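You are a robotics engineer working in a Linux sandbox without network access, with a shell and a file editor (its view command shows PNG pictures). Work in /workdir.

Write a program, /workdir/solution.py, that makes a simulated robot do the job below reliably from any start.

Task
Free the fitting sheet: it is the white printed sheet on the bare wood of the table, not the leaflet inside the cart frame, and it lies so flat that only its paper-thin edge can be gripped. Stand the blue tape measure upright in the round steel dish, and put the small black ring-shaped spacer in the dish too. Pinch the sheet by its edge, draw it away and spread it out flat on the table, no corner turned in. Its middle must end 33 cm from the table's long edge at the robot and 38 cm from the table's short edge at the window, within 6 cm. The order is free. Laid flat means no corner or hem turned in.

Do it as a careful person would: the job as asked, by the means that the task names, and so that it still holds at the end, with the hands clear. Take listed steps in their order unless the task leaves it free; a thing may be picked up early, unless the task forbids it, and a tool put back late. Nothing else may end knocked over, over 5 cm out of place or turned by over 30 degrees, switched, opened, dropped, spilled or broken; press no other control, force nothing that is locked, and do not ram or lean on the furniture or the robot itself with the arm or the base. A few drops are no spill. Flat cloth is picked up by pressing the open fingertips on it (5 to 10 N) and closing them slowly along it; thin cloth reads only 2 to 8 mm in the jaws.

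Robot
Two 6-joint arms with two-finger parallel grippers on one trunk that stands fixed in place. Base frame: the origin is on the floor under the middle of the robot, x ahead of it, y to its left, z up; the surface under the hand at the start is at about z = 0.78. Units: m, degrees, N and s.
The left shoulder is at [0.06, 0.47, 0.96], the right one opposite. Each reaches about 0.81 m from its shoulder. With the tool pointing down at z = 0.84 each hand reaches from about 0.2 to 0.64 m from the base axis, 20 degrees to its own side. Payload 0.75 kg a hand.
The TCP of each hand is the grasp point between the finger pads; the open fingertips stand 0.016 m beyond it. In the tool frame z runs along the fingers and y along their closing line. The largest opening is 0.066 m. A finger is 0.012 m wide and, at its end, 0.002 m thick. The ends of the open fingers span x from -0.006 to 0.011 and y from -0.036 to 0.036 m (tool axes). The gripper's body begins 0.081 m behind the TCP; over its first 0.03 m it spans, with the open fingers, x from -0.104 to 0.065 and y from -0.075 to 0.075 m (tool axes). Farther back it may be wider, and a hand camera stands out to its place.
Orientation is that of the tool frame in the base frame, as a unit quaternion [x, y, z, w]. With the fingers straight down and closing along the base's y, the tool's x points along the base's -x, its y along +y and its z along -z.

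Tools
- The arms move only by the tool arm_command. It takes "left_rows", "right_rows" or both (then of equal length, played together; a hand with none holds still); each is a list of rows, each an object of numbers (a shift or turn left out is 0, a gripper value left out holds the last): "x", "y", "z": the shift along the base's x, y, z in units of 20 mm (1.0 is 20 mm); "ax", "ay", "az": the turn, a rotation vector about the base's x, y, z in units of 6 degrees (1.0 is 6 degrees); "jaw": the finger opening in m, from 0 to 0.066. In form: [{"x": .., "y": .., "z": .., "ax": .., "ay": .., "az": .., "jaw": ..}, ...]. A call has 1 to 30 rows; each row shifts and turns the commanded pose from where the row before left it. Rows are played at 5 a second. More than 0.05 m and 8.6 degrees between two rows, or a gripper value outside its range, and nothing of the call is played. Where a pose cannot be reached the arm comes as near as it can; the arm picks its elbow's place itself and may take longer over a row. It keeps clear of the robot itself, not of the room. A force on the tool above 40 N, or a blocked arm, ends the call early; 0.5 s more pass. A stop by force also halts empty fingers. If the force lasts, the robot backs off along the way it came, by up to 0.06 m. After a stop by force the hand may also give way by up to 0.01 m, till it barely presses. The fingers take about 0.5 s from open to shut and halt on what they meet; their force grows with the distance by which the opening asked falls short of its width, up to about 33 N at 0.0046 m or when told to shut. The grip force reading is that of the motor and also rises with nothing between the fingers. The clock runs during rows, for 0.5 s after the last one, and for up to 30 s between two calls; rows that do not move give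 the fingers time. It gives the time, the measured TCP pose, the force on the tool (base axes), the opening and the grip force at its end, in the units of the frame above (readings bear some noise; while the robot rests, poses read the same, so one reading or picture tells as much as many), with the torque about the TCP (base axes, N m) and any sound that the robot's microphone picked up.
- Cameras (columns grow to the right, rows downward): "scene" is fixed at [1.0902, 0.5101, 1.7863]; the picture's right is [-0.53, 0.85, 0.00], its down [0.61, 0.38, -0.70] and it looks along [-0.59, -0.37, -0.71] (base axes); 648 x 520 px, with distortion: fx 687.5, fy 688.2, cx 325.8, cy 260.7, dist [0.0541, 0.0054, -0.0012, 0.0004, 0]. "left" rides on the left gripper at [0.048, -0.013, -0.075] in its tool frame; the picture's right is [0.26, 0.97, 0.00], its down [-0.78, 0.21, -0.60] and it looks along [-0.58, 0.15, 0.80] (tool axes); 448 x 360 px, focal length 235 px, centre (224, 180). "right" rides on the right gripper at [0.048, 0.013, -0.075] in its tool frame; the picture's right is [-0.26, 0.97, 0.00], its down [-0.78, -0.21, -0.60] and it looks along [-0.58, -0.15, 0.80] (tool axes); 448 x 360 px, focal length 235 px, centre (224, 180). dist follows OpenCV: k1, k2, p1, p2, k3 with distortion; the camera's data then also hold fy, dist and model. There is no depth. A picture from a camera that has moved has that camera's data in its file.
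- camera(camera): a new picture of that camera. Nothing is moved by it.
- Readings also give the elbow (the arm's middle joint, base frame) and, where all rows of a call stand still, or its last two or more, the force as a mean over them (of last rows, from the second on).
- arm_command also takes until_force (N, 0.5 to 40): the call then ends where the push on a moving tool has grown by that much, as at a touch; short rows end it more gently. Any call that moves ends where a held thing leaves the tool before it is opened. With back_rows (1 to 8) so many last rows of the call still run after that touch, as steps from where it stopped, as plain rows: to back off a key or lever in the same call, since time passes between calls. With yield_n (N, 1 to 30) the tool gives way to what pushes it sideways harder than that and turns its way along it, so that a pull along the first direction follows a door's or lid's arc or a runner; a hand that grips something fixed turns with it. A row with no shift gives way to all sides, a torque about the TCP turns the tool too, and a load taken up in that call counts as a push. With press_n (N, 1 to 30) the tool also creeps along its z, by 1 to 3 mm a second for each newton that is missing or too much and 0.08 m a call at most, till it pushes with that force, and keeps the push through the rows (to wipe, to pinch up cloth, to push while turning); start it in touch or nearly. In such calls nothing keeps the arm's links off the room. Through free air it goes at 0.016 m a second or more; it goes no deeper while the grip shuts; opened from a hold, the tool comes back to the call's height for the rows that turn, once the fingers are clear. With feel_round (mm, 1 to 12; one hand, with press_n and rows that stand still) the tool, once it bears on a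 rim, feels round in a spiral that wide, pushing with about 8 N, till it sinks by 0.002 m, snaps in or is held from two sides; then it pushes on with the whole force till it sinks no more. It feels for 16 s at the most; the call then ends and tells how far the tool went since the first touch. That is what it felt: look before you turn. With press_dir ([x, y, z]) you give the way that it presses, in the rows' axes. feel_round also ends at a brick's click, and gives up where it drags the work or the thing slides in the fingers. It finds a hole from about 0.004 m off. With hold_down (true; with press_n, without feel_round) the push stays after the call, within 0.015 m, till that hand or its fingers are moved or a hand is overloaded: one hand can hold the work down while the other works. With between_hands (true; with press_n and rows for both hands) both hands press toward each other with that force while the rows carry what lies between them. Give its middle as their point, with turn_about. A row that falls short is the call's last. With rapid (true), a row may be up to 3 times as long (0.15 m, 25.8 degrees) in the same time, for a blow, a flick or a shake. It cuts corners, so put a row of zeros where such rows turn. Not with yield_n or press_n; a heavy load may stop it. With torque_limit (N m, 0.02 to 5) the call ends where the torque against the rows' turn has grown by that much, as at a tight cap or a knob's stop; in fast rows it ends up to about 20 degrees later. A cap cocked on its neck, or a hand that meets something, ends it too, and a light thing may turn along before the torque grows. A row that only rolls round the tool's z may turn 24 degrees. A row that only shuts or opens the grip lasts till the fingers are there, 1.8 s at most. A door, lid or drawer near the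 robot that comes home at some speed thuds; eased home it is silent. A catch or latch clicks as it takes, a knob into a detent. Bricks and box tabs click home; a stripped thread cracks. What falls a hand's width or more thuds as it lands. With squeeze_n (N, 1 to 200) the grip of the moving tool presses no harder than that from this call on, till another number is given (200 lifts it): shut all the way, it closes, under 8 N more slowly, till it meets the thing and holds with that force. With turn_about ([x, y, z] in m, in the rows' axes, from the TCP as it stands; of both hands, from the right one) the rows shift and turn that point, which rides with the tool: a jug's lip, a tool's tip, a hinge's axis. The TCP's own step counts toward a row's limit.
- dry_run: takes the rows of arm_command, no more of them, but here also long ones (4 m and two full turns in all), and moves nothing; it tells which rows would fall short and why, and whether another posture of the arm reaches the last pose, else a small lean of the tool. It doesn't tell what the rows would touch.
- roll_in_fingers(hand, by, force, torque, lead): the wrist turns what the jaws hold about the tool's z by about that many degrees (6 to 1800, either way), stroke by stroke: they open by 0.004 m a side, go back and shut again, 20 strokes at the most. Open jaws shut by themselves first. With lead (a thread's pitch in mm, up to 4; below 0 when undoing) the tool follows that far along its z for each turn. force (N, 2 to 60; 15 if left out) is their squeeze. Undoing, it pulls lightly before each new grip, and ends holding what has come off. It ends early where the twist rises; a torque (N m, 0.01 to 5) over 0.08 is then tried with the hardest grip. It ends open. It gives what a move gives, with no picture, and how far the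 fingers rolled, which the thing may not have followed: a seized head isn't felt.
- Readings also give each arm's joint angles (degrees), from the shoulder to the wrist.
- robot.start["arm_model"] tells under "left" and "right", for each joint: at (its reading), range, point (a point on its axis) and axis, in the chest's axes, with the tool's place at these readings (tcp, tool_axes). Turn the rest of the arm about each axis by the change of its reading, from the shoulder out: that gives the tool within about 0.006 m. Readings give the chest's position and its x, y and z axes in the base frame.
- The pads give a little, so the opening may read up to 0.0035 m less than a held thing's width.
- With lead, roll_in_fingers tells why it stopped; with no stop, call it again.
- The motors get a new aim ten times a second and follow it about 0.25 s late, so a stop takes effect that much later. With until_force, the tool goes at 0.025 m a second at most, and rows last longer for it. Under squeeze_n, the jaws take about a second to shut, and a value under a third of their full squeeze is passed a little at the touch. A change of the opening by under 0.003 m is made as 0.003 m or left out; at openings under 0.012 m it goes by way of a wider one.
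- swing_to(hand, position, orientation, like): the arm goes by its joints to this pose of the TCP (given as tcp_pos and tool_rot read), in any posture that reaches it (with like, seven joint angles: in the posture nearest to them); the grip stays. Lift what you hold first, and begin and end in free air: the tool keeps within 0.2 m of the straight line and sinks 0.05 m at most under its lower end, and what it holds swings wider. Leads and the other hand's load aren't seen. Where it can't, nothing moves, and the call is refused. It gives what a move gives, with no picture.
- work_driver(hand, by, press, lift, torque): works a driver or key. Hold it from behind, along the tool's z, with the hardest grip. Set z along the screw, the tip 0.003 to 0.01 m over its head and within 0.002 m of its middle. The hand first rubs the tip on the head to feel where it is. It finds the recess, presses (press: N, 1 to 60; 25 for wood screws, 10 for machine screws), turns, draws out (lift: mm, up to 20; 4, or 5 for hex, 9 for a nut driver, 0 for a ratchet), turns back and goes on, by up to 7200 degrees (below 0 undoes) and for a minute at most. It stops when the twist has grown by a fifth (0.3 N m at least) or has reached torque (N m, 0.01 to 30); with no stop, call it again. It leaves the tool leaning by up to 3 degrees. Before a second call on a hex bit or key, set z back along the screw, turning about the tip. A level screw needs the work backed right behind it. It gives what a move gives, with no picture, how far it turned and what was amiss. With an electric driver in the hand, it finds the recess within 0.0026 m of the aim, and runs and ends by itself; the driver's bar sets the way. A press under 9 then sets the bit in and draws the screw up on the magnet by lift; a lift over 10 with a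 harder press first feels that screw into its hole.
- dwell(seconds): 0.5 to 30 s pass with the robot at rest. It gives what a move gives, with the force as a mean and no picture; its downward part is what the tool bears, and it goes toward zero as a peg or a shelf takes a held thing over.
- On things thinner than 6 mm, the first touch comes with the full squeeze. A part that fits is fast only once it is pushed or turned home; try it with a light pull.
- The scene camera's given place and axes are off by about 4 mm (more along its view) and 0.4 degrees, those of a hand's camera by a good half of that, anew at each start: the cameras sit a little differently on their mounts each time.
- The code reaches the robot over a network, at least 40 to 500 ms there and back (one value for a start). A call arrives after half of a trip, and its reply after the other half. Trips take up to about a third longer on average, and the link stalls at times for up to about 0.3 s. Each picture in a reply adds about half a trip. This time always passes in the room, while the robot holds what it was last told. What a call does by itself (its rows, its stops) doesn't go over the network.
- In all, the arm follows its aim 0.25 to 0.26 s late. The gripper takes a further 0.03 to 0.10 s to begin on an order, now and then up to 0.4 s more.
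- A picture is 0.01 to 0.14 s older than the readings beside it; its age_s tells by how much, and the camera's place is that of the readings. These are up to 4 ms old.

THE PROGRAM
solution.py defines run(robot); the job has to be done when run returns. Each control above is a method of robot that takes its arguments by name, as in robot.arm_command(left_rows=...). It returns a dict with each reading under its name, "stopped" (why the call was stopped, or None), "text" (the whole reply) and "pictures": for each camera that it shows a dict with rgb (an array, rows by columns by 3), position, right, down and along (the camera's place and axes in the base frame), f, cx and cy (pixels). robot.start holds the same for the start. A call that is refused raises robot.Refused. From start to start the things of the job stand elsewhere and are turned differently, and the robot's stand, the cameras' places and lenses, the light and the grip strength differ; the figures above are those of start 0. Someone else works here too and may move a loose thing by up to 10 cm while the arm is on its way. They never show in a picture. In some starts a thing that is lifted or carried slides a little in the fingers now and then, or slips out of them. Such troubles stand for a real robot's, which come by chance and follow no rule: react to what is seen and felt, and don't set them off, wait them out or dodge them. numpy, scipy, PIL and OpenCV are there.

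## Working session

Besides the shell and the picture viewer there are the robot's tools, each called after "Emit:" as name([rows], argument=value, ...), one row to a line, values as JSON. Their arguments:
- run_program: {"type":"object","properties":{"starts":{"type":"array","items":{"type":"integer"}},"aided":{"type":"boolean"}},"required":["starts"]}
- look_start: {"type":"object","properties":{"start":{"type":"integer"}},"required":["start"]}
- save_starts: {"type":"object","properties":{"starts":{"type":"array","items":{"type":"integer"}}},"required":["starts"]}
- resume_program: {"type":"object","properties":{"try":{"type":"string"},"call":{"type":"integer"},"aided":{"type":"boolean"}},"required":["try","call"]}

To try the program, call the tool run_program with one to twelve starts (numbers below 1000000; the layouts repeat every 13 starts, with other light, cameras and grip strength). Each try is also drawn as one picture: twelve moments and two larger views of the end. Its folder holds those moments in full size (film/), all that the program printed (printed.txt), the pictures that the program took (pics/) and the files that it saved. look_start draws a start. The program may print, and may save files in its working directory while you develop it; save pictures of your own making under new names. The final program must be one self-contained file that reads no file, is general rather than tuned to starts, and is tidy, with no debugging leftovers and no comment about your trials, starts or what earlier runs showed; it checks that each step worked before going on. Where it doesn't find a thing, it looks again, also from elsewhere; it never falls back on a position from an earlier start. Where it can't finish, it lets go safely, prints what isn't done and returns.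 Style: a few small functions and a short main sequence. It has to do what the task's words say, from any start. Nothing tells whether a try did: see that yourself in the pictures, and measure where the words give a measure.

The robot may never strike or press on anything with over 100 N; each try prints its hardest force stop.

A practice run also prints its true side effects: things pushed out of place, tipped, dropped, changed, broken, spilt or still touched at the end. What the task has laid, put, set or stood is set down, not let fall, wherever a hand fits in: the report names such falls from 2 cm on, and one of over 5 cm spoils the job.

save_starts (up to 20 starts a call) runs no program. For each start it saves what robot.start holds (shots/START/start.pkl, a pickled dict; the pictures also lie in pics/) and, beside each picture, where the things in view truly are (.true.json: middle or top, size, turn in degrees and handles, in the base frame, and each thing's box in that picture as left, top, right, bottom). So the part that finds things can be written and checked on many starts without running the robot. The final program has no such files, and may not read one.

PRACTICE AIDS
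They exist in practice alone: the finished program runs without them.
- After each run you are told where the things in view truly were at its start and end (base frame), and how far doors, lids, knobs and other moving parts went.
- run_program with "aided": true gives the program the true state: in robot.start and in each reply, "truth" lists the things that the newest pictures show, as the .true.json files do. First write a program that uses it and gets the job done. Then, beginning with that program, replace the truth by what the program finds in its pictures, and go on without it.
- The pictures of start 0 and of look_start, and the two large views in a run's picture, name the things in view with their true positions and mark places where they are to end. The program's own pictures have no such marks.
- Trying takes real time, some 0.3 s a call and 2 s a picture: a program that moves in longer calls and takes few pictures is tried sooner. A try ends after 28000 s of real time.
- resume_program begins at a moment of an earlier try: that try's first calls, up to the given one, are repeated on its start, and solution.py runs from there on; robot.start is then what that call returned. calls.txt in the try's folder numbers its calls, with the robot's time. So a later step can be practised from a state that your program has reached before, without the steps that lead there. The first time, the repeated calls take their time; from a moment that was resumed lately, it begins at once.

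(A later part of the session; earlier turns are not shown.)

View /workdir/view/a.png

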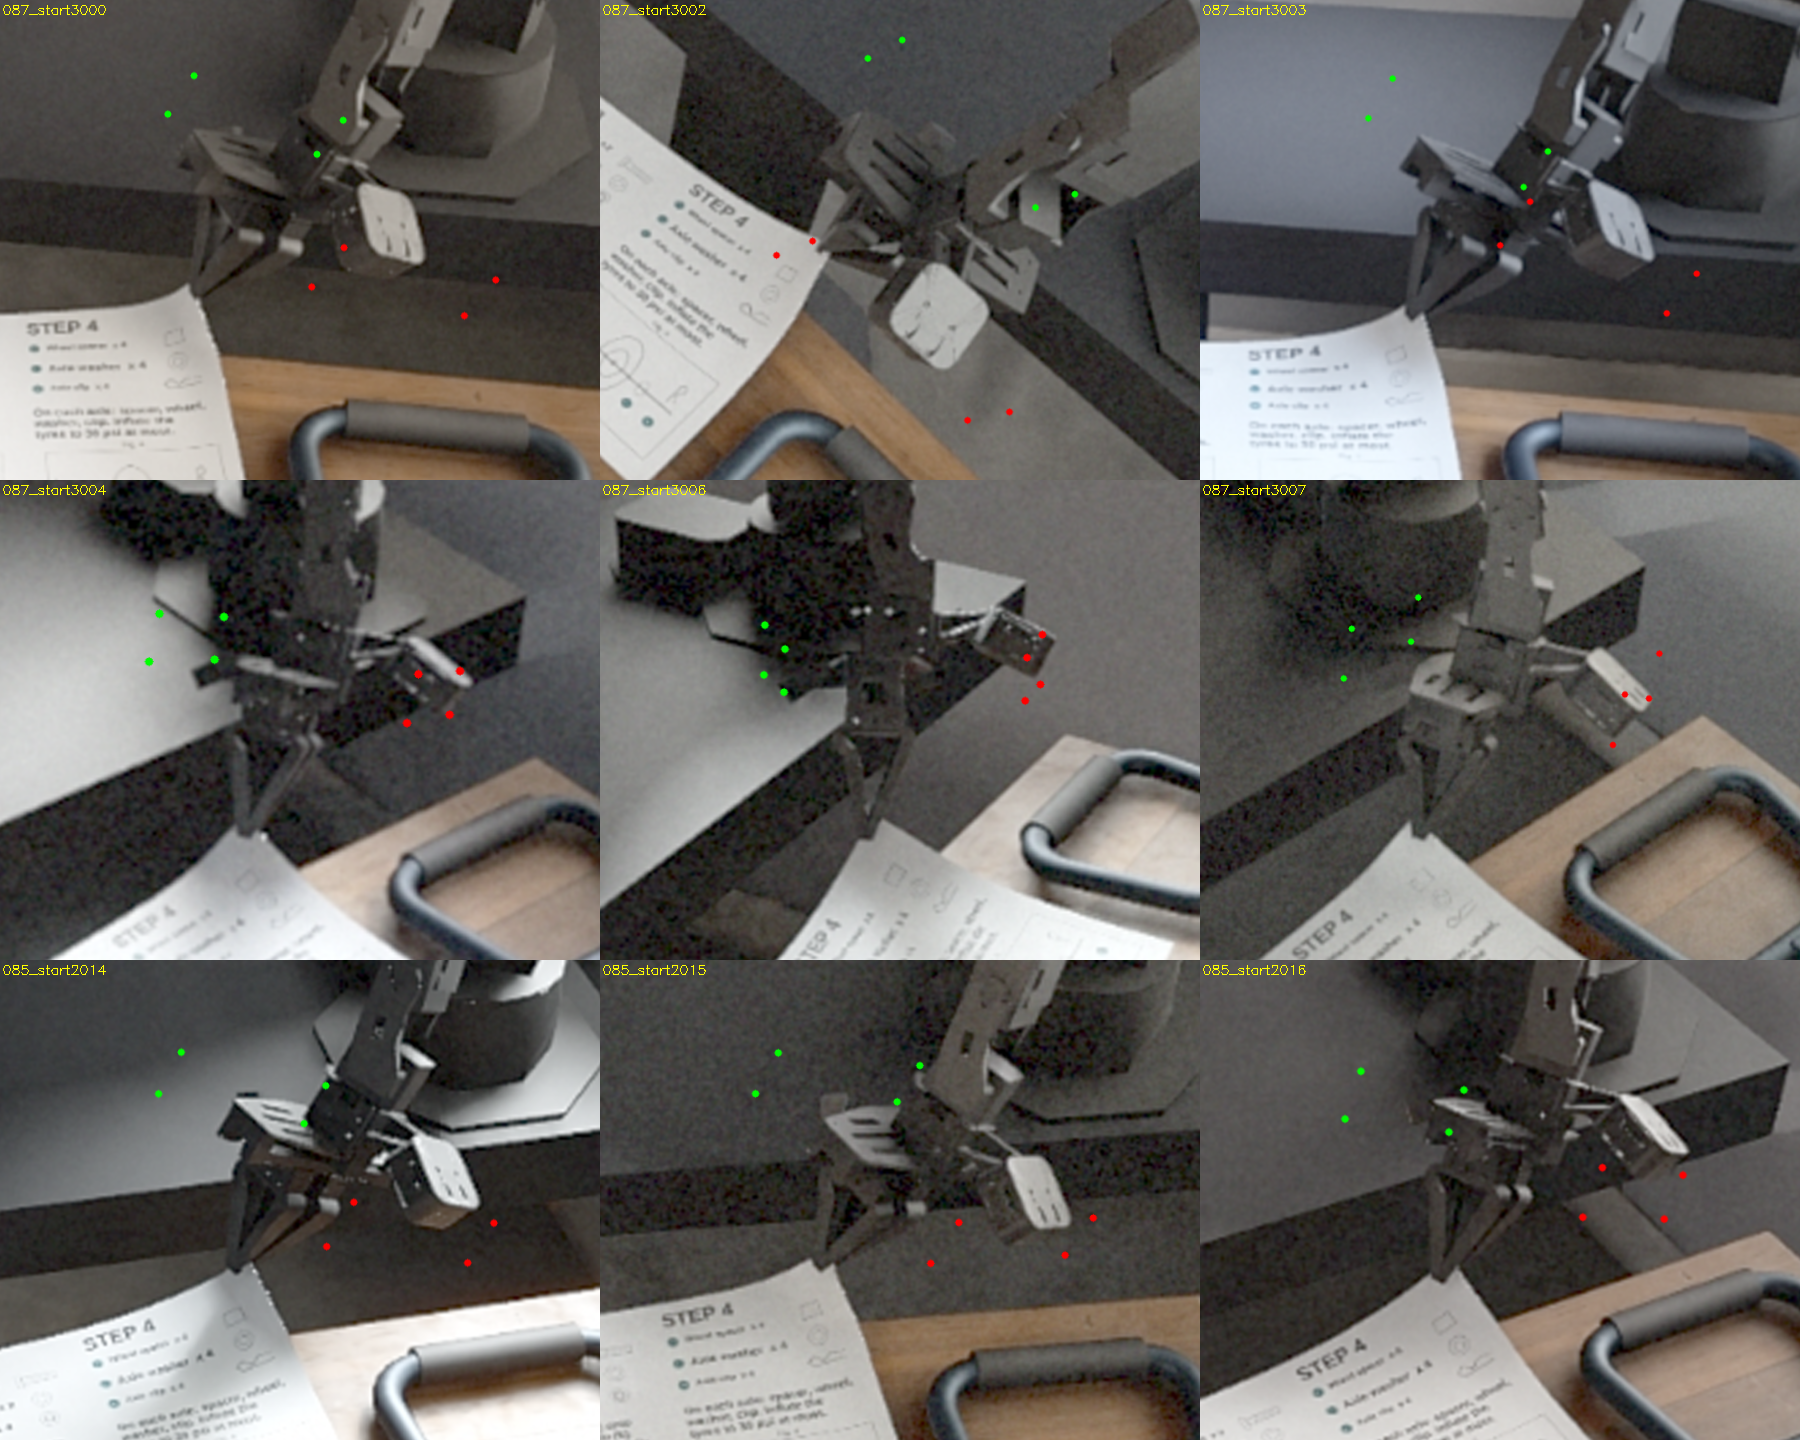

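```bash
cd /workdir && wc -l dev/main.py && sed -n 1,420p dev/main.py
```

```text
829 dev/main.py
"""Puts the tape measure and the spacer in the dish, then draws the fitting sheet to its place.

Things are found by matching their outlines in the pictures: roughly with the fixed camera, and
exactly with the camera of the hand that is about to touch them. Units: m and degrees, base frame.
"""
from collections import namedtuple

import cv2
import numpy as np
from scipy.spatial.transform import Rotation

TABLE, DISH_FLOOR, DISH_RIM = 0.78, 0.802, 0.83
SHEET_HALF = np.array([0.108, 0.142])
GOAL = np.array([0.33, -0.38, 0.0])  # the sheet's middle, from the table's corner at the robot and the window
TOLERANCE = 0.06
SHORT_OF_GOAL = np.array([-0.03, 0.012, 0.0])  # keeps the sheet off the cart parts and the cardboard
OVERHANG, SHEET_YAW, SHEET_DRAG_RADIUS = 0.023, 4.0, 0.096
PAD_MIDDLE, PAPER_IN_JAWS, DRAW_HEIGHT, DRAW_ROLL = 0.005, 0.0005, 0.048, -46.0
OPEN, REACH = 0.066, 0.565
SURE = 0.655  # the least score of a close look that a grasp may follow
UP = np.array([0.0, 0.0, 1.0])
DOWN = Rotation.from_quat([0, 1, 0, 0])
LOWER_TIP = np.array([0.0, 0.03, 0.016])  # of the hand that scoops up the sheet's corner, in its own frame
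FINGER = np.array([(0.012, -0.001, 0.018), (-0.002, -0.001, 0.018), (0.011, 0.005, 0.017), (0.02, -0.001, -0.05),
                   (-0.028, -0.001, -0.05), (0.028, 0.04, -0.04), (-0.02, 0.05, -0.05)])


# Geometry

def wrap(angle, period=360.0):
    return (angle + period / 2) % period - period / 2


def unit(heading):
    return np.array([np.cos(np.radians(heading)), np.sin(np.radians(heading)), 0.0])


def bearing(vector):
    return np.degrees(np.arctan2(vector[1], vector[0]))


def turned(points, yaw):
    return Rotation.from_euler("z", yaw, degrees=True).apply(points)


def at_height(point, z):
    return np.array([point[0], point[1], z])


def apart(a, b):
    return np.linalg.norm((a - b)[..., :2], axis=-1)


def normalised(vectors):
    return vectors / (np.linalg.norm(vectors, axis=-1, keepdims=True) + 1e-12)


def grid(centre, reach, step):
    counts = np.ceil(np.broadcast_to(reach, 2) / step - 1e-6)
    x, y = np.meshgrid(*(np.arange(-n, n + 1) * step for n in counts))
    return centre + np.stack([x.ravel(), y.ravel(), 0 * x.ravel()], 1)


def attitude(angles):
    """Tool orientation for (heading, forward lean, roll), counted from straight down."""
    return Rotation.from_euler("ZYX", np.multiply(angles, [1, -1, 1]), degrees=True) * DOWN


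# What things look like

# A part is a run of edges across which a mix of the log colours (cue) is higher inside than outside:
# the silhouette of a "solid", the same of either sign ("edge"), an open "line", or a line on a "face".
Part = namedtuple("Part", "points cue count kind")
# A shape is sought in steps of place and turn and must score enough. Its height may seem off by slack,
# as a hand's camera is not quite where it is read to be. A blue one is sought only round the bluest spots.
Shape = namedtuple("Shape", "parts step turn enough slack blue", defaults=[0.0, False])
Match = namedtuple("Match", "pos yaw score")
Thing = namedtuple("Thing", "name far close in_dish width height grip_height clearance hover dish_offset dish_heading")
LIGHT, BLUE, STEEL, PAPER, WOOD = np.array([(1 / 3, 1 / 3, 1 / 3, 0), (-2.5, -1, 3.5, 0), (-2, 0, 2, 0),
                                            (-0.5, 0, 1.5, 1), (2, 0, -1.5, 0)])


def ring(radius, z):
    return np.array([radius * unit(a) + z * UP for a in range(0, 360, 15)])


def flat(*corners):
    return np.array([(x, y, 0.0) for x, y in corners])


def upright_arc(radius, y, z, angles):
    return np.array([(radius * c, y, z + radius * s) for c, s, _ in map(unit, angles)])


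CASE = np.vstack([upright_arc(0.036, y, 0.03, range(0, 181, 15)) for y in (-0.014, 0.014)]
                 + [upright_arc(0.0278, y, 0.0342, range(0, 360, 15)) for y in (-0.016, 0.016)]
                 + [flat(*((x, y) for x in (-0.036, 0.036) for y in (-0.014, 0.014)))])
PANELS = [Part(upright_arc(0.0278, 0.016 * side, 0.0342, middle + side * np.linspace(60, -60, 7)), BLUE, 14, "face")
          for side in (-1, 1) for middle in (0, 180)]
BUTTON = Part(np.array([(0.027 + 0.0065 * c, 0.005 * s, 0.058 - 0.0063 * c) for c, s, _ in map(unit, range(0, 361, 30))]),
              BLUE, 12, "face")
TUBE = np.vstack([ring(0.0116, 0), ring(0.0116, 0.022)])
DARK_TUBE = [Part(TUBE, -LIGHT, 24, "solid"), Part(ring(0.008, 0.022), -LIGHT, 8, "solid")]
SHEET = Shape([Part(flat(*(SHEET_HALF * [[1, 1], [-1, 1], [-1, -1], [1, -1]])), PAPER, 60, "solid")], 0.012, 5, 0.55)
SHEET_CORNER = Shape([Part(flat((0.055, 0), (0, 0), (0, -0.055)), PAPER, 40, "line")], 0.005, 7, 0.5)
TABLE_CORNER = Shape([Part(flat((0.15, 0), (0, 0), (0, -0.22)), WOOD, 60, "line")], 0.008, 4, 0.6)
DISH = Shape([Part(ring(0.074, 0.05), STEEL, 64, "solid"), Part(ring(0.074, 0.05), 2 * LIGHT, 32, "edge")], 0.005, 360, 0.45)
DISH_CLOSE = DISH._replace(slack=0.01)
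TAPE_ON_ITS_SIDE = Shape([Part(ring(0.0278, 0.032), BLUE, 28, "solid")], 0.004, 360, 0.8)
TAPE = Thing("tape measure",
             far=Shape([Part(CASE, -LIGHT, 24, "solid"), Part(CASE, LIGHT, 24, "edge"), *PANELS, BUTTON], 0.005, 15, 0.4,
                       blue=True),
             close=Shape([Part(CASE, LIGHT, 48, "edge"), *PANELS, BUTTON], 0.005, 15, 0.6, slack=0.016),
             in_dish=Shape(PANELS, 0.004, 12, 0.6),
             width=0.032, height=0.067, grip_height=0.042, clearance=0.032, hover=0.075, dish_offset=0.012, dish_heading=90)
SPACER = Thing("spacer",
               far=Shape(DARK_TUBE, 0.004, 360, 0.7),
               close=Shape(DARK_TUBE, 0.004, 360, 0.62, slack=0.016),
               in_dish=Shape([Part(TUBE, 2 * LIGHT, 20, "edge"), Part(ring(0.007, 0.022), -2 * LIGHT, 20, "solid")], 0.003, 360, 0.65),
               width=0.023, height=0.022, grip_height=0.028, clearance=0.02, hover=0.05, dish_offset=-0.033, dish_heading=0)


# Seeing

class View:
    """A picture together with its camera and the solids that hide parts of it."""

    def __init__(self, picture, hiding=()):
        self.picture = picture
        self.eye = np.array(picture["position"])
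        self.axes = np.array([picture[k] for k in ("right", "down", "along")])
        self.free = np.ones(picture["rgb"].shape[:2], np.float32)
        for solid in hiding:
            cv2.fillConvexPoly(self.free, cv2.convexHull(np.int32(np.stack(self.project(solid), -1))), 0)

    def project(self, points):
        x, y, depth = np.moveaxis((points - self.eye) @ self.axes.T, -1, 0)
        depth = np.maximum(depth, 0.005)
        x, y = np.clip(x / depth, -5, 5), np.clip(y / depth, -5, 5)
        k1, k2 = self.picture.get("dist", (0, 0))[:2]
        r2 = np.minimum(x * x + y * y, 1)
        gain, f = 1 + k1 * r2 + k2 * r2 * r2, self.picture["f"]
        return f * x * gain + self.picture["cx"], self.picture.get("fy", f) * y * gain + self.picture["cy"]

    def layers(self, sigma):
        """Blurred log colours and a fourth layer that spreads the highlights; NaN where something is in the way."""
        rgb = np.float32(self.picture["rgb"])
        layers = np.dstack([np.log(rgb + 8), -np.log(np.minimum(262 - rgb[..., 2], 50))])
        return np.where(self.free[..., None], cv2.GaussianBlur(layers, (0, 0), sigma), np.float32("nan"))

    def sample(self, layers, points):
        u, v = self.project(points)
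        return cv2.remap(layers, np.float32(u), np.float32(v), cv2.INTER_LINEAR, borderValue=[np.nan] * 4)

    def blueness(self, places):
        """The strongest blue that shows where a tape measure at each of the places would."""
        blue = np.log(cv2.GaussianBlur(np.float32(self.picture["rgb"]), (0, 0), 1) + 40) @ np.float32(BLUE[:3])
        size = int(0.08 * self.picture["f"] / np.linalg.norm(places.mean(0) - self.eye)) | 1
        spread = cv2.dilate(blue.clip(0) * self.free, np.ones((size, size), np.uint8))
        return np.nan_to_num(self.sample(spread, places[:, None] + UP * TAPE.height / 2)[:, 0])


def outline(shape, yaw, eye):
    """Probe points on the shape's edges as seen from eye: places, outward normals, cues, unsigned flags, weights."""
    rows = []
    for part in shape.parts:
        path, weight = turned(part.points, yaw), 1.0
        look = normalised(path.mean(0) - eye)
        across = normalised(np.cross(look, [0.31, 0.47, 0.83]))
        seen = (path - eye) @ np.array([across, np.cross(across, look)]).T / ((path - eye) @ look)[:, None]
        if part.kind == "face":
            weight = np.clip(-2 * normalised(np.cross(*np.diff(path[:3], axis=0))) @ look - 0.3, 1e-3, 1)
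        if part.kind in ("solid", "edge"):
            hull = cv2.convexHull(np.float32(seen), returnPoints=False)[:, 0]
            path, seen = path[np.r_[hull, hull[0]]], seen[np.r_[hull, hull[0]]]
            seen = seen @ np.linalg.cholesky(np.linalg.inv(np.cov(seen.T)))
        lengths = np.linalg.norm(np.diff(seen, axis=0), axis=1) + 1e-9
        ends = np.cumsum(lengths)
        along = (np.arange(part.count) + 0.5) / part.count * ends[-1]
        side = np.searchsorted(ends, along)
        sides = path[side + 1] - path[side]
        points = path[side + 1] - sides * ((ends[side] - along) / lengths[side])[:, None]
        extra = np.tile([*part.cue, part.kind == "edge", weight], (part.count, 1))
        rows.append(np.hstack([points, normalised(np.cross(points - eye, sides)), extra]))
    return np.split(np.vstack(rows), [3, 6, 10, 11], axis=1)


def agreement(view, layers, shape, places, yaw, gap):
    """How well the picture shows the shape's edges at each of the places (at most 1)."""
    points, normals, cues, unsigned, weights = outline(shape, yaw, view.eye - places.mean(0))
    inner, outer = (view.sample(layers, places[:, None] + points + normals * g) for g in (-gap, gap))
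    contrast = ((inner - outer) * cues).sum(-1)
    seen = np.isfinite(contrast) * weights[:, 0]
    contrast = np.nan_to_num(np.where(unsigned[:, 0] > 0, np.abs(contrast), contrast))
    return (seen * contrast / (np.abs(contrast) + 0.2)).sum(1) / (0.7 * seen.sum(1) + 0.3 * weights.sum())


def coarse_peaks(view, shape, places, yaws, distance):
    layers = view.layers(max(0.35 * shape.step * view.picture["f"] / distance, 0.6))
    scores = np.zeros((len(places), len(yaws)))
    tiles = np.unique(np.round((places - places.mean(0)) / (0.25 * distance)), axis=0, return_inverse=True)[1].ravel()
    for tile in range(tiles.max() + 1):
        for k, yaw in enumerate(yaws):
            scores[tiles == tile, k] = agreement(view, layers, shape, places[tiles == tile], yaw, shape.step)
    peaks = []
    for index in np.argsort(-scores.ravel())[:400]:
        place, yaw = places[index // len(yaws)], yaws[index % len(yaws)]
        if all(apart(place, p.pos) > 2.5 * shape.step or abs(yaw - p.yaw) > 1.5 * shape.turn for p in peaks):
            peaks.append(Match(place, yaw, 0))
    return peaks[:10]


def best_match(view, shape, places, yaws):
    """A coarse sweep over the places and yaws, then ever finer steps round its peaks."""
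    distance = np.linalg.norm(places.mean(0) - view.eye)
    pixel = distance / view.picture["f"]
    peaks = coarse_peaks(view, shape, places, yaws, distance)
    step, turn = shape.step, shape.turn
    while step > 0.0004:
        step, turn = step / 2, turn / 2
        gap = max(1.5 * step, 1.8 * pixel, shape.step / 3)
        layers = view.layers(0.35 * gap / pixel)
        for k, peak in enumerate(peaks):
            near = grid(peak.pos, 2 * step, step)
            if shape.slack:
                near = np.vstack([near + normalised(peak.pos - view.eye) * n * 4 * step for n in (0, -1, 1)])
                near = near[abs(near[:, 2] - places[0, 2]) < shape.slack]
            turns = peak.yaw + turn * (np.arange(-1, 2) if shape.turn < 360 else np.zeros(1))
            scores = np.array([agreement(view, layers, shape, near, yaw, gap) for yaw in turns])
            row, column = np.unravel_index(scores.argmax(), scores.shape)
            peaks[k] = Match(near[column], turns[row], scores.max())
        peaks = sorted(peaks, key=lambda p: -p.score)[:max(len(peaks) // 2, 1)]
    return peaks[0]


def search(view, shape, centre, reach, yaw=0.0, swing=180.0, avoid=()):
    """The shape within reach of centre and swing of yaw, outside the (place, radius) discs to avoid, or None."""
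    places = grid(centre, reach, shape.step)
    for place, radius in avoid:
        places = places[apart(places, place) > radius]
    if shape.blue:
        blueness = view.blueness(places)
        places = places[blueness >= 0.75 * blueness.max()]
    steps = swing // shape.turn
    match = best_match(view, shape, places, yaw + shape.turn * np.arange(-steps, steps + 1))
    return match if match.score > shape.enough else None


# Moving

class Arm:
    def __init__(self, robot, side, readings):
        self.robot, self.side, self.readings = robot, side, readings
        sign = 1 if side == "left" else -1
        self.shoulder = np.array([0.06, 0.47 * sign, 0.96])
        self.rest = np.array([0.16, 0.19 * sign, 1.05]), (-70.0 * sign, 0, 0)
        self.ahead = -45.0 * sign
        self.home = [readings[side + key] for key in ("_tcp_pos", "_tool_rot", "_joint angles")]
        self.shut = False

    @property
    def pos(self):
        return np.array(self.readings[self.side + "_tcp_pos"])

    @property
    def rotation(self):
        return Rotation.from_quat(self.readings[self.side + "_tool_rot"])

    @property
    def angles(self):
        return self.unwound((self.rotation * DOWN.inv()).as_euler("ZYX", degrees=True) * [1, -1, 1])

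    @property
    def width(self):
        return self.readings[self.side + "_grip_width"]

    @property
    def holding(self):
        return self.shut and self.width > 0.012

    def unwound(self, angles):
        return np.array([self.ahead + wrap(angles[0] - self.ahead), angles[1], angles[2]])

    def reaches(self, pos, angles, limit=REACH):
        return np.linalg.norm(pos - 0.2 * attitude(angles).apply(UP) - self.shoulder) < limit

    def view(self):
        hiding = [self.pos + self.rotation.apply((FINGER + [0, self.width / 2, 0]) * [1, side, 1]) for side in (1, -1)]
        return View(self.robot.camera(camera=self.side)["pictures"][self.side], hiding)

    def play(self, rows, **options):
        self.shut = next((row["jaw"] == 0 for row in reversed(rows) if "jaw" in row), self.shut)
        self.readings.update(self.robot.arm_command(**{self.side + "_rows": rows}, **options))
        return self.readings["stopped"]

    def rows(self, poses):
        """The rows that lead through the poses, each given as x, y, z, heading, lean and roll."""
        path = np.vstack([np.r_[self.pos, self.angles], poses])
        turns = (attitude(path[1:, 3:]) * attitude(path[:-1, 3:]).inv()).as_rotvec(degrees=True)
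        steps = np.hstack([np.diff(path[:, :3], axis=0) / 0.02, turns / 6])
        return [dict(zip(("x", "y", "z", "ax", "ay", "az"), map(float, step))) for step in steps]

    def can_pass(self, poses):
        return "fall short" not in self.robot.dry_run(**{self.side + "_rows": self.rows(poses)})["text"]

    def glide(self, pos, angles, step):
        start, end = np.r_[self.pos, self.angles], np.r_[pos, self.unwound(angles)]
        count = max(np.linalg.norm(pos - self.pos) / step, np.linalg.norm(end[3:] - start[3:]) / 7)
        return self.play(self.rows(np.linspace(start, end, int(np.clip(np.ceil(count), 1, 30)) + 1)[1:]))

    def move(self, pos, angles=None, step=0.03, within=0.004, tries=4):
        """Goes to the pose, and again while the soft joints leave the hand off it; False if it was stopped."""
        angles = self.unwound(self.angles if angles is None else angles)
        for _ in range(tries):
            if np.linalg.norm(pos - self.pos) < within and np.abs(angles - self.angles).max() < 500 * within:
                break
            if self.glide(pos, angles, step):
                return False
        return True

    def jaw(self, width):
        self.play([{"jaw": width}, {}])

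    def press(self, newtons):
        """Creeps straight down till the hand, or what it holds, bears on something."""
        for _ in range(6):
            before = self.pos[2]
            if self.play([{"x": 0.0}] * 10, press_n=newtons, press_dir=[0, 0, -1]) or before - self.pos[2] < 0.003:
                break

    def rise(self):
        if self.pos[2] < TABLE + 0.13:
            self.move(at_height(self.pos, TABLE + 0.15), within=0.015)

    def cross(self, pos, angles, within):
        """Moves through free air; an arm that its posture holds back unwinds to the first one and tries again."""
        self.rise()
        self.move(pos, angles, step=0.04, within=within)
        if np.linalg.norm(pos - self.pos) > 0.06:
            position, orientation, like = self.home
            self.readings.update(self.robot.swing_to(hand=self.side, position=position, orientation=orientation, like=like))
            self.move(pos, angles, step=0.04, within=within)

    def travel(self, pos, angles):
        self.cross(at_height(pos, max(pos[2], TABLE + 0.15)), angles, 0.02)
        self.move(pos, angles)

    def release(self, width=OPEN):
        self.jaw(width)
        self.move(self.pos - 0.06 * self.rotation.apply(UP), step=0.015, within=0.015, tries=2)

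    def park(self):
        if np.linalg.norm(self.pos - self.rest[0]) > 0.04:
            self.cross(*self.rest, 0.03)


class Job:
    """The two arms, and where the sheet, the dish and the table's corner at the robot and the window were last seen."""

    def __init__(self, robot):
        self.robot = robot
        readings = dict(robot.start)
        self.arms = self.right, self.left = Arm(robot, "right", readings), Arm(robot, "left", readings)
        self.sheet = self.dish = self.corner = None

    def view(self):
        return View(self.robot.camera(camera="scene")["pictures"]["scene"])

    def other(self, arm):
        return self.left if arm is self.right else self.right

    def park(self):
        for arm in self.arms:
            arm.park()

    def look_around(self, centre):
        """Ever more pictures of a place: from the fixed camera, then from either hand."""
        self.park()
        yield self.view()
        for arm in sorted(self.arms, key=lambda a: apart(a.shoulder, centre)):
            heading = bearing(centre - arm.shoulder)
            for back in (0.12, 0.02, 0.22):
                pose = at_height(centre - unit(heading) * back, TABLE + 0.22), (heading, 0, 0)
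                if arm.reaches(*pose):
                    self.other(arm).park()
                    arm.jaw(OPEN)
                    arm.travel(*pose)
                    yield arm.view()

    def find(self, shape, centre, reach, **limits):
        matches = (search(view, shape, centre, reach, **limits) for view in self.look_around(centre))
        return next(filter(None, matches), None)


# The tape measure and the spacer

def sight(job, thing, margin=0.015, wrong=()):
    """Where the thing seems to stand, on the sheet or within margin of it, save at places that have proved wrong."""
    avoid = [(job.dish.pos, 0.085)] + [(place, 0.025) for place in wrong]
    return job.find(thing.far, job.sheet.pos, SHEET_HALF + margin, avoid=avoid)


def grip_pose(arm, thing, match, lean, near=None):
    """The pose that holds the thing; the tape measure is taken by its flat sides, with the heading next to near."""
    heading = bearing(match.pos - arm.shoulder) if near is None else near
    if thing is TAPE:
        heading += wrap(match.yaw - heading, 180)
    return match.pos + UP * thing.grip_height - unit(heading) * 0.002, np.array([heading, lean, 0])


def choose_grip(job, thing, match):
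    """An arm and a lean that reach the thing; by preference the right arm, as only that one reaches the dish."""
    grips = [(job.right, 20), (job.right, 30), (job.left, 20), (job.left, 30), (job.left, 40), (job.right, 40)]
    return next(((arm, lean) for arm, lean in grips if arm.reaches(*grip_pose(arm, thing, match, lean))), None)


def hover(arm, thing, match, lean, swerve):
    """Brings the open hand over the thing till its own camera agrees on where it stands."""
    radial = bearing(match.pos - arm.shoulder)
    near = radial + swerve
```

```bash
cd /workdir && sed -n 420,860p dev/main.py
```

```text
    near = radial + swerve
    arm.jaw(OPEN)
    for _ in range(5):
        pos, angles = grip_pose(arm, thing, match, lean, near)
        near = radial + (angles[0] - radial) / 3  # favours this heading over the opposite one from now on
        if not arm.reaches(pos, angles, REACH + 0.03):
            return None
        arm.travel(pos - attitude(angles).apply(UP) * thing.hover - unit(angles[0]) * thing.hover / 4, angles)
        before, match = match, search(arm.view(), thing.close, at_height(match.pos, TABLE), 0.05)
        if not match:
            return None
        if apart(match.pos, before.pos) < 0.012 and abs(wrap(match.yaw - before.yaw, 180)) < 10:
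            return match if match.score > SURE else None
    return None


def grasp(arm, thing, match, lean):
    """Closes in on the thing, looking again at each step, and shuts the fingers on it."""
    heading = arm.angles[0]
    for gap in thing.hover * np.array([0.7, 0.3, 0]):
        pos, angles = grip_pose(arm, thing, match, lean, near=heading)
        if not arm.move(pos - attitude(angles).apply(UP) * gap, angles, step=0.01, within=0.003, tries=2):
            return False
        if gap:
            match = search(arm.view(), thing.close, match.pos, 0.01, match.yaw, 0) or match
    arm.jaw(0.0)
    return arm.holding and abs(arm.width - thing.width) < 0.008


def carry(arm, pos, angles):
    """Moves in short legs, and tells whether the thing is still in the fingers."""
    start, end = np.r_[arm.pos, arm.angles], np.r_[pos, arm.unwound(angles)]
    legs = int(np.ceil(max(apart(start, end) / 0.1, abs(end[3] - start[3]) / 60, 1)))
    for pose in np.linspace(start, end, legs + 1)[1:]:
        if arm.holding:
            arm.move(pose[:3], pose[3:], step=0.02, within=0.006, tries=3)
    return arm.holding


def carry_low(arm, thing, pos, angles, others):
    """Lifts the thing no higher than the others in its way demand, and carries it to above pos."""
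    way = np.linspace(arm.pos, pos, 20)
    highest = max([0.01] + [other.height for other, place in others if apart(way, place).min() < 0.07])
    z = arm.pos[2] + highest + thing.clearance
    return carry(arm, at_height(arm.pos, z), arm.angles) and carry(arm, at_height(pos, z), angles)


def set_down(arm, thing, pos, angles):
    """Feels for the ground over the last stretch, since the thing may have slid in the fingers."""
    if arm.holding:
        arm.move(pos + UP * thing.clearance, angles, step=0.01, within=0.003)
    if arm.holding:
        arm.press(4)
    return arm.holding


def pass_on(job, arm, thing, lean, others):
    """Stands the held thing on a free spot of the sheet near the right arm."""
    def merit(spot):
        room = min([0.075] + [apart(spot, place) for _, place in others])
        return arm.reaches(*pose_at(spot)) + room - 0.1 * apart(spot, job.right.shoulder)

    def pose_at(spot):
        return grip_pose(arm, thing, Match(spot, bearing(spot - job.right.shoulder), 0), lean)

    pos, angles = pose_at(max(grid(job.sheet.pos, SHEET_HALF - [0.06, 0.045], 0.01), key=merit))
    pos[2] = arm.pos[2]
    if carry_low(arm, thing, pos, angles, others):
        set_down(arm, thing, pos, angles)


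def place_in_dish(dish, thing):
    return dish.pos + [thing.dish_offset, 0, DISH_FLOOR - TABLE]


def drift_at_dish(job, thing):
    """Where the right hand, turned as it will set the thing down, sees the dish, less where the fixed camera does."""
    arm, heading = job.right, thing.dish_heading
    arm.jaw(OPEN)
    arm.travel(at_height(job.dish.pos - unit(heading) * 0.06, TABLE + 0.135), (heading, 20, 0))
    close = search(arm.view(), DISH_CLOSE, job.dish.pos, 0.04)
    far = search(job.view(), DISH, job.dish.pos, 0.02)
    return at_height(close.pos - far.pos, 0) if close and far else np.zeros(3)


def put_in_dish(job, thing, lean, others, drift):
    """Brings the held thing up beside the dish, makes sure that the dish is still there and sets the thing in it."""
    def look_for_place():
        job.dish = search(job.view(), DISH, job.dish.pos, 0.12) or job.dish
        return place_in_dish(job.dish, thing) + drift + UP * grip_height

    arm, angles = job.right, (thing.dish_heading, lean, 0)
    grip_height = arm.pos[2] - TABLE
    high = DISH_RIM + thing.clearance + grip_height
    spots = at_height(look_for_place(), high) + np.outer([0.175, 0.155, 0.135, 0.115], [0, 1, 0])
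    beside = next((spot for spot in spots if arm.reaches(spot, angles, REACH + 0.005)), spots[-1])
    if not carry_low(arm, thing, beside, angles, others):
        return False
    for _ in range(4):
        place = look_for_place()
        if not carry(arm, at_height(arm.pos, high), angles):
            return False
        if not arm.glide(at_height(place, high), angles, 0.022) and apart(arm.pos, place) < 0.018:
            return set_down(arm, thing, place, angles)
    if carry(arm, beside, angles):
        set_down(arm, thing, at_height(beside, TABLE + grip_height), angles)
    return False


def seen_in_dish(job, thing, reach=0.016, swing=24):
    """The thing standing within reach of its place in the dish, as the right hand sees it there, or None."""
    arm = job.right
    arm.jaw(OPEN)
    for heading, back in ((0, 0.025), (25, 0.005)):
        arm.travel(at_height(job.dish.pos - unit(heading) * back, TABLE + 0.155), (heading, 0, 0))
        view = arm.view()
        dish = search(view, DISH_CLOSE, job.dish.pos, 0.04)
        if not dish or thing is TAPE and search(view, TAPE_ON_ITS_SIDE, place_in_dish(dish, thing), 0.05):
            continue
        match = search(view, thing.in_dish, place_in_dish(dish, thing), reach, thing.dish_heading, swing)
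        if match:
            return match._replace(pos=match.pos - dish.pos + job.dish.pos)
    return None


def reseat_tape(job, drift):
    """Takes the tape measure up again if it has slipped into the dish, and sets it down at its place."""
    arm, lean = job.right, 20
    match = seen_in_dish(job, TAPE, reach=0.05, swing=48)
    if not match:
        return False
    match = match._replace(pos=match.pos + drift)
    pos, angles = grip_pose(arm, TAPE, match, lean, near=TAPE.dish_heading)
    arm.travel(pos - attitude(angles).apply(UP) * TAPE.hover, angles)
    if grasp(arm, TAPE, match, lean):
        place = at_height(place_in_dish(job.dish, TAPE) + drift, arm.pos[2])
        if carry(arm, arm.pos + UP * TAPE.clearance, arm.angles):
            set_down(arm, TAPE, place, (TAPE.dish_heading, lean, 0))
    arm.release(TAPE.width + 0.022)
    return True


def approach(job, thing, swerve):
    """Brings a hand over the thing, from the side of swerve: the arm, its lean and the thing as it sees it, or None."""
    wrong = []
    for margin in (0.015, 0.11, 0.18):
        sighting = sight(job, thing, margin, wrong)
        grip = sighting and choose_grip(job, thing, sighting)
        if grip:
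            arm, lean = grip
            job.other(arm).park()
            match = hover(arm, thing, sighting, lean, swerve)
            if match:
                return arm, lean, match
        if sighting:
            wrong.append(sighting.pos)
    return None


def stow(job, thing, waiting):
    """Brings the thing into the dish, starting anew after every mishap."""
    drift = drift_at_dish(job, thing)
    for _ in range(8):
        job.dish = job.find(DISH, job.dish.pos, 0.12) or job.dish
        others = [(other, match.pos) for other in waiting for match in [sight(job, other)] if match]
        found = next(filter(None, (approach(job, thing, swerve) for swerve in (0, 35, -35))), None)
        if not found:
            return
        arm, lean, match = found
        held, placed = grasp(arm, thing, match, lean), False
        if held and arm is job.right and lean <= 30:
            placed = put_in_dish(job, thing, lean, others, drift)
        elif held:
            pass_on(job, arm, thing, lean, others)
        over_dish = apart(arm.pos, job.dish.pos) < 0.12
        arm.release(thing.width + 0.022)
        if thing is TAPE and held and over_dish and not placed:
            placed = reseat_tape(job, drift)
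        if placed and seen_in_dish(job, thing):
            return


# The sheet

def near_corner(sheet):
    """The sheet's corner towards the robot and the window."""
    return sheet.pos + turned([-SHEET_HALF[0], SHEET_HALF[1], 0], sheet.yaw)


def survey(job):
    """Finds the sheet, and measures from its corner to the table's within one picture of the left hand."""
    job.park()
    seen = search(job.view(), SHEET, job.sheet.pos, 0.2, swing=90)
    guess = seen or job.sheet
    middle, heading = (near_corner(guess) + job.corner) / 2, bearing(job.corner - near_corner(guess)) - 90
    job.left.jaw(OPEN)
    for ahead, height in ((0.05, 0.23), (0.02, 0.28), (0.09, 0.28)):
        job.left.travel(middle + unit(heading) * ahead + UP * height, (heading, -20, 0))
        view = job.left.view()
        paper = search(view, SHEET_CORNER, near_corner(guess), 0.06, guess.yaw, 21)
        table = search(view, TABLE_CORNER, job.corner, np.array([0.1, 0.14]), 0, 16)
        if paper and table:
            yaw = paper.yaw - table.yaw
            job.sheet = seen or Match(paper.pos + turned([SHEET_HALF[0], -SHEET_HALF[1], 0], yaw), yaw, 0)
            job.corner = near_corner(job.sheet) + turned(table.pos - paper.pos, -table.yaw)
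            return True
    return False


def drag_stroke(arm, sheet, target, edge):
    """From where to where a fingertip over the table drags the sheet so that it both shifts and turns to the target."""
    spots = grid(np.zeros(3), SHEET_HALF - 0.055, 0.01)
    levers = turned(spots, sheet.yaw)
    starts, ends = sheet.pos + levers, target.pos + turned(spots, target.yaw)
    turns = np.degrees(np.cross(levers, ends - starts)[:, 2] / (SHEET_DRAG_RADIUS ** 2 + (levers ** 2).sum(1)))
    possible = [min(a[0], b[0]) > edge + 0.043 and arm.reaches(a + UP * 0.02, (0, 0, 0)) for a, b in zip(starts, ends)]
    pulling = levers @ normalised(target.pos - sheet.pos)
    best = np.argmax(1000 * np.array(possible) - abs(sheet.yaw + turns - target.yaw) + 30 * pulling)
    return starts[best], ends[best]


def slide_sheet(arm, sheet, target, edge):
    """Presses the shut fingertips on the sheet and slides it to the target."""
    start, end = drag_stroke(arm, sheet, target, edge)
    turn = np.clip(target.yaw - sheet.yaw, -30, 30)
    arm.jaw(0.0)
    arm.travel(start + UP * 0.03, (-90 - turn / 2, 0, 0))
    arm.press(5)
    end += arm.pos - start
    for _ in range(4):
        rest = np.clip(end - arm.pos, -0.16, 0.16)
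        if apart(end, arm.pos) < 0.005:
            break
        count = int(max(np.abs(rest).max() / 0.006, abs(turn) / 2)) + 1
        row = dict(x=float(rest[0] / count / 0.02), y=float(rest[1] / count / 0.02), az=float(turn / count / 6))
        arm.play([row] * count + [{"x": 0.0}], press_n=5)
        turn = 0
    arm.move(at_height(arm.pos, TABLE + 0.06), within=0.01, tries=2)


def bring_to_edge(job):
    """Slides the sheet till its near corner stands out over the table's edge, in line with the goal."""
    for _ in range(8):
        if not survey(job):
            return False
        target = Match(job.corner + [SHEET_HALF[0] - OVERHANG, GOAL[1], 0], SHEET_YAW, 0)
        off = near_corner(job.sheet) - near_corner(target)
        if -0.015 < off[0] < 0.009 and abs(off[1]) < 0.025 and -7 < job.sheet.yaw - SHEET_YAW < 10:
            return True
        if apart(job.sheet.pos, target.pos) < 0.025:  # too short a stroke to steer by, so it takes a run-up
            target = target._replace(pos=target.pos + [0.055, 0, 0])
        slide_sheet(job.left, job.sheet, target, job.corner[0])
        job.sheet = target
    return False


def off_pad_middle(arm):
    """How far across the lower finger's pad (tool x) the paper's corner rests from its middle."""
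    view = View(arm.view().picture)
    across, along = np.meshgrid(np.arange(-0.02, 0.025, 0.0005), np.arange(0.014, -0.02, -0.0005))
    pad = np.stack([across, np.full_like(across, arm.width / 2), along], -1)
    white = view.sample(view.layers(0.7), arm.pos + pad @ arm.rotation.as_matrix().T)[..., :3] @ PAPER[:3]
    seed = white[0].argmax()
    patches = cv2.connectedComponents(np.uint8(white > white[0, seed] - 0.7))[1]
    return across.flat[np.argmax((patches == patches[0, seed]) * (1 + across - along))] - PAD_MIDDLE


def centre_on_pad(arm):
    """Steps sideways till the corner rests on the middle of the pad; False if it is not on the pad at all."""
    for _ in range(3):
        off = off_pad_middle(arm)
        if not 0.002 <= abs(off) < 0.0135:
            break
        arm.glide(arm.pos + arm.rotation.apply([np.clip(off, -0.006, 0.006), 0, 0]), arm.angles, 0.002)
    return abs(off) < 0.0135


def scoop_poses(corner, heading, nearer=0.0):
    """The open hand's way down beside the corner, and then under it with the lower finger."""
    angles = (heading, 0, -32)
    tool = attitude(angles)
    tips = [corner + turned([PAD_MIDDLE, gap, 0], heading) + tool.apply(UP) * depth
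            for gap, depth in ((0.006, -0.014), (0.018, 0.02), (0.006, 0.02), (-nearer, 0.02))]
    return np.array([np.r_[tip - tool.apply(LOWER_TIP), angles] for tip in tips])


def feel_table(arm, sheet):
    """Touches the sheet with the slanting hand's lower finger, to learn what height this posture reads there."""
    pose = scoop_poses(near_corner(sheet) + turned([0.07, -0.075, 0.025], sheet.yaw), sheet.yaw + 26)[0]
    arm.travel(pose[:3], pose[3:])
    arm.press(3)
    level = (arm.pos + arm.rotation.apply(LOWER_TIP))[2]
    arm.move(at_height(arm.pos, pose[2] + 0.01), pose[3:], step=0.015, within=0.008, tries=2)
    return level


def scoop_corner(arm, sheet, nearer):
    """Brings the lower finger under the overhanging corner, as slantwise as the robot's own stand lets the hand."""
    arm.jaw(2 * LOWER_TIP[1])
    corner = Match(at_height(near_corner(sheet), feel_table(arm, sheet)), sheet.yaw, 0)
    pose = scoop_poses(corner.pos + [0.005, 0, 0.02], sheet.yaw + 24)[0]
    arm.move(pose[:3], pose[3:], step=0.02)
    for stage in range(4):
        corner = search(arm.view(), SHEET_CORNER, corner.pos, 0.04, corner.yaw, 14)
        if not corner:
            return False
        if stage == 0:
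            headings = sheet.yaw + np.arange(28, 10, -4)
            heading = next((h for h in headings if arm.can_pass(scoop_poses(corner.pos - [0.005, 0, 0], h))), headings[-1])
        pose = scoop_poses(corner.pos, heading, nearer)[stage]
        arm.move(pose[:3], pose[3:], step=0.008, within=0.0015)
    return np.linalg.norm(arm.pos - pose[:3]) < 0.006


def pinch_corner(arm):
    """Shuts the hand on the corner's two faces, rising so that the paper bends up along the lower finger."""
    arm.move(arm.pos + UP * 0.004, step=0.002, within=0.0015)  # takes up the joints' friction
    for width, rise in ((0.045, 0.008), (0.028, 0.017), (0.014, 0.012), (0.0, 0.004)):
        widths = np.linspace(arm.width, width, max(int((arm.width - width) / 0.0035), 1) + 1)[1:]
        if arm.play([{"jaw": float(w), "z": rise / len(widths) / 0.02} for w in widths] + [{}]):
            arm.jaw(width)
        if width > 0.02 and not centre_on_pad(arm):
            return False
    return arm.width > PAPER_IN_JAWS


def draw_sheet(job, aim):
    """Leads the pinched sheet to the aim, low over the table, steering by the fixed camera."""
    arm, sheet = job.left, job.sheet
    angles, height = arm.angles, TABLE + DRAW_HEIGHT
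    for share in (0.1, 0.25, 0.33, 0.5, 1.0):
        sheet = search(job.view(), SHEET, sheet.pos, 0.06, sheet.yaw, 20) or sheet
        turn = np.clip(SHEET_YAW - sheet.yaw, -8, 8)
        centre = arm.pos + turned(sheet.pos - arm.pos, turn)
        shift = (aim - centre) * [share, 0.7, 0]
        angles += [turn, 0, max(DRAW_ROLL - angles[2], -6)]
        arm.move(at_height(arm.pos + shift, height), angles, step=0.012, within=0.005, tries=2)
        sheet = Match(at_height(centre + shift, TABLE), sheet.yaw + turn, 0)
        if arm.width < PAPER_IN_JAWS:
            break
    job.sheet = sheet


def let_sheet_go(arm):
    """Opens the hand slowly and draws it off the corner."""
    arm.play([{"jaw": float(w)} for w in np.linspace(0.012, 0.045, 8)] + [{}])
    arm.move(arm.pos + 0.035 * unit(arm.angles[0] + 90) + 0.015 * UP, step=0.006, within=0.008, tries=2)


def lies_flat(job):
    """Whether all four corners show where those of the spread sheet belong."""
    sheet = job.sheet
    corners = [(sheet.pos + turned([*SHEET_HALF * signs, 0], sheet.yaw), sheet.yaw + 90 * k)
               for k, signs in enumerate(([-1, 1], [-1, -1], [1, -1], [1, 1]))]
    return all(job.find(SHEET_CORNER, pos, 0.005 if sheet.score else 0.04, yaw=yaw, swing=7) for pos, yaw in corners)


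def lay_sheet(job):
    """Slides a corner of the sheet over the table's edge, pinches it and draws the sheet to its place."""
    for nearer in (0.001, 0.004, 0.006, -0.001) * 2:
        if not bring_to_edge(job):
            return False
        goal = job.corner + GOAL
        if scoop_corner(job.left, job.sheet, nearer) and pinch_corner(job.left):
            draw_sheet(job, goal + SHORT_OF_GOAL)
        let_sheet_go(job.left)
        job.park()
        job.sheet = search(job.view(), SHEET, job.sheet.pos, 0.15, swing=45) or job.sheet
        if apart(job.sheet.pos, goal) < TOLERANCE - 0.01:
            return lies_flat(job)
    return False


def let_go(arm):
    """Sets down whatever the hand still holds, and takes the hand away."""
    if arm.holding:
        arm.press(4)
        arm.release()
    arm.park()


def work(job, to_do):
    front = np.array([0.47, 0.0, TABLE])
    job.sheet = job.find(SHEET, front + [0, 0.15, 0], np.array([0.17, 0.25]), swing=30)
    job.dish = job.find(DISH, front - [0, 0.1, 0], np.array([0.2, 0.25]))
    if not (job.sheet and job.dish):
        return
    job.corner = near_corner(job.sheet) + [0, 0.24, 0]
    things = sorted((TAPE, SPACER), key=lambda thing: apart((sight(job, thing) or job.sheet).pos, job.right.shoulder))
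    for k, thing in enumerate(things):
        stow(job, thing, waiting=things[k + 1:])
    for thing in things:
        if seen_in_dish(job, thing):
            del to_do[thing.name]
    in_the_way = any(thing.name in to_do and sight(job, thing) for thing in things)
    if not in_the_way and lay_sheet(job):
        del to_do["sheet"]


def run(robot):
    job = Job(robot)
    to_do = {TAPE.name: "standing in the dish", SPACER.name: "in the dish", "sheet": "flat at its place"}
    try:
        work(job, to_do)
    except robot.Refused as refusal:
        print("A move was refused:", refusal)
    for arm in job.arms:
        let_go(arm)
    for name, state in to_do.items():
        print(f"Not done: the {name} is not seen {state}.")
```

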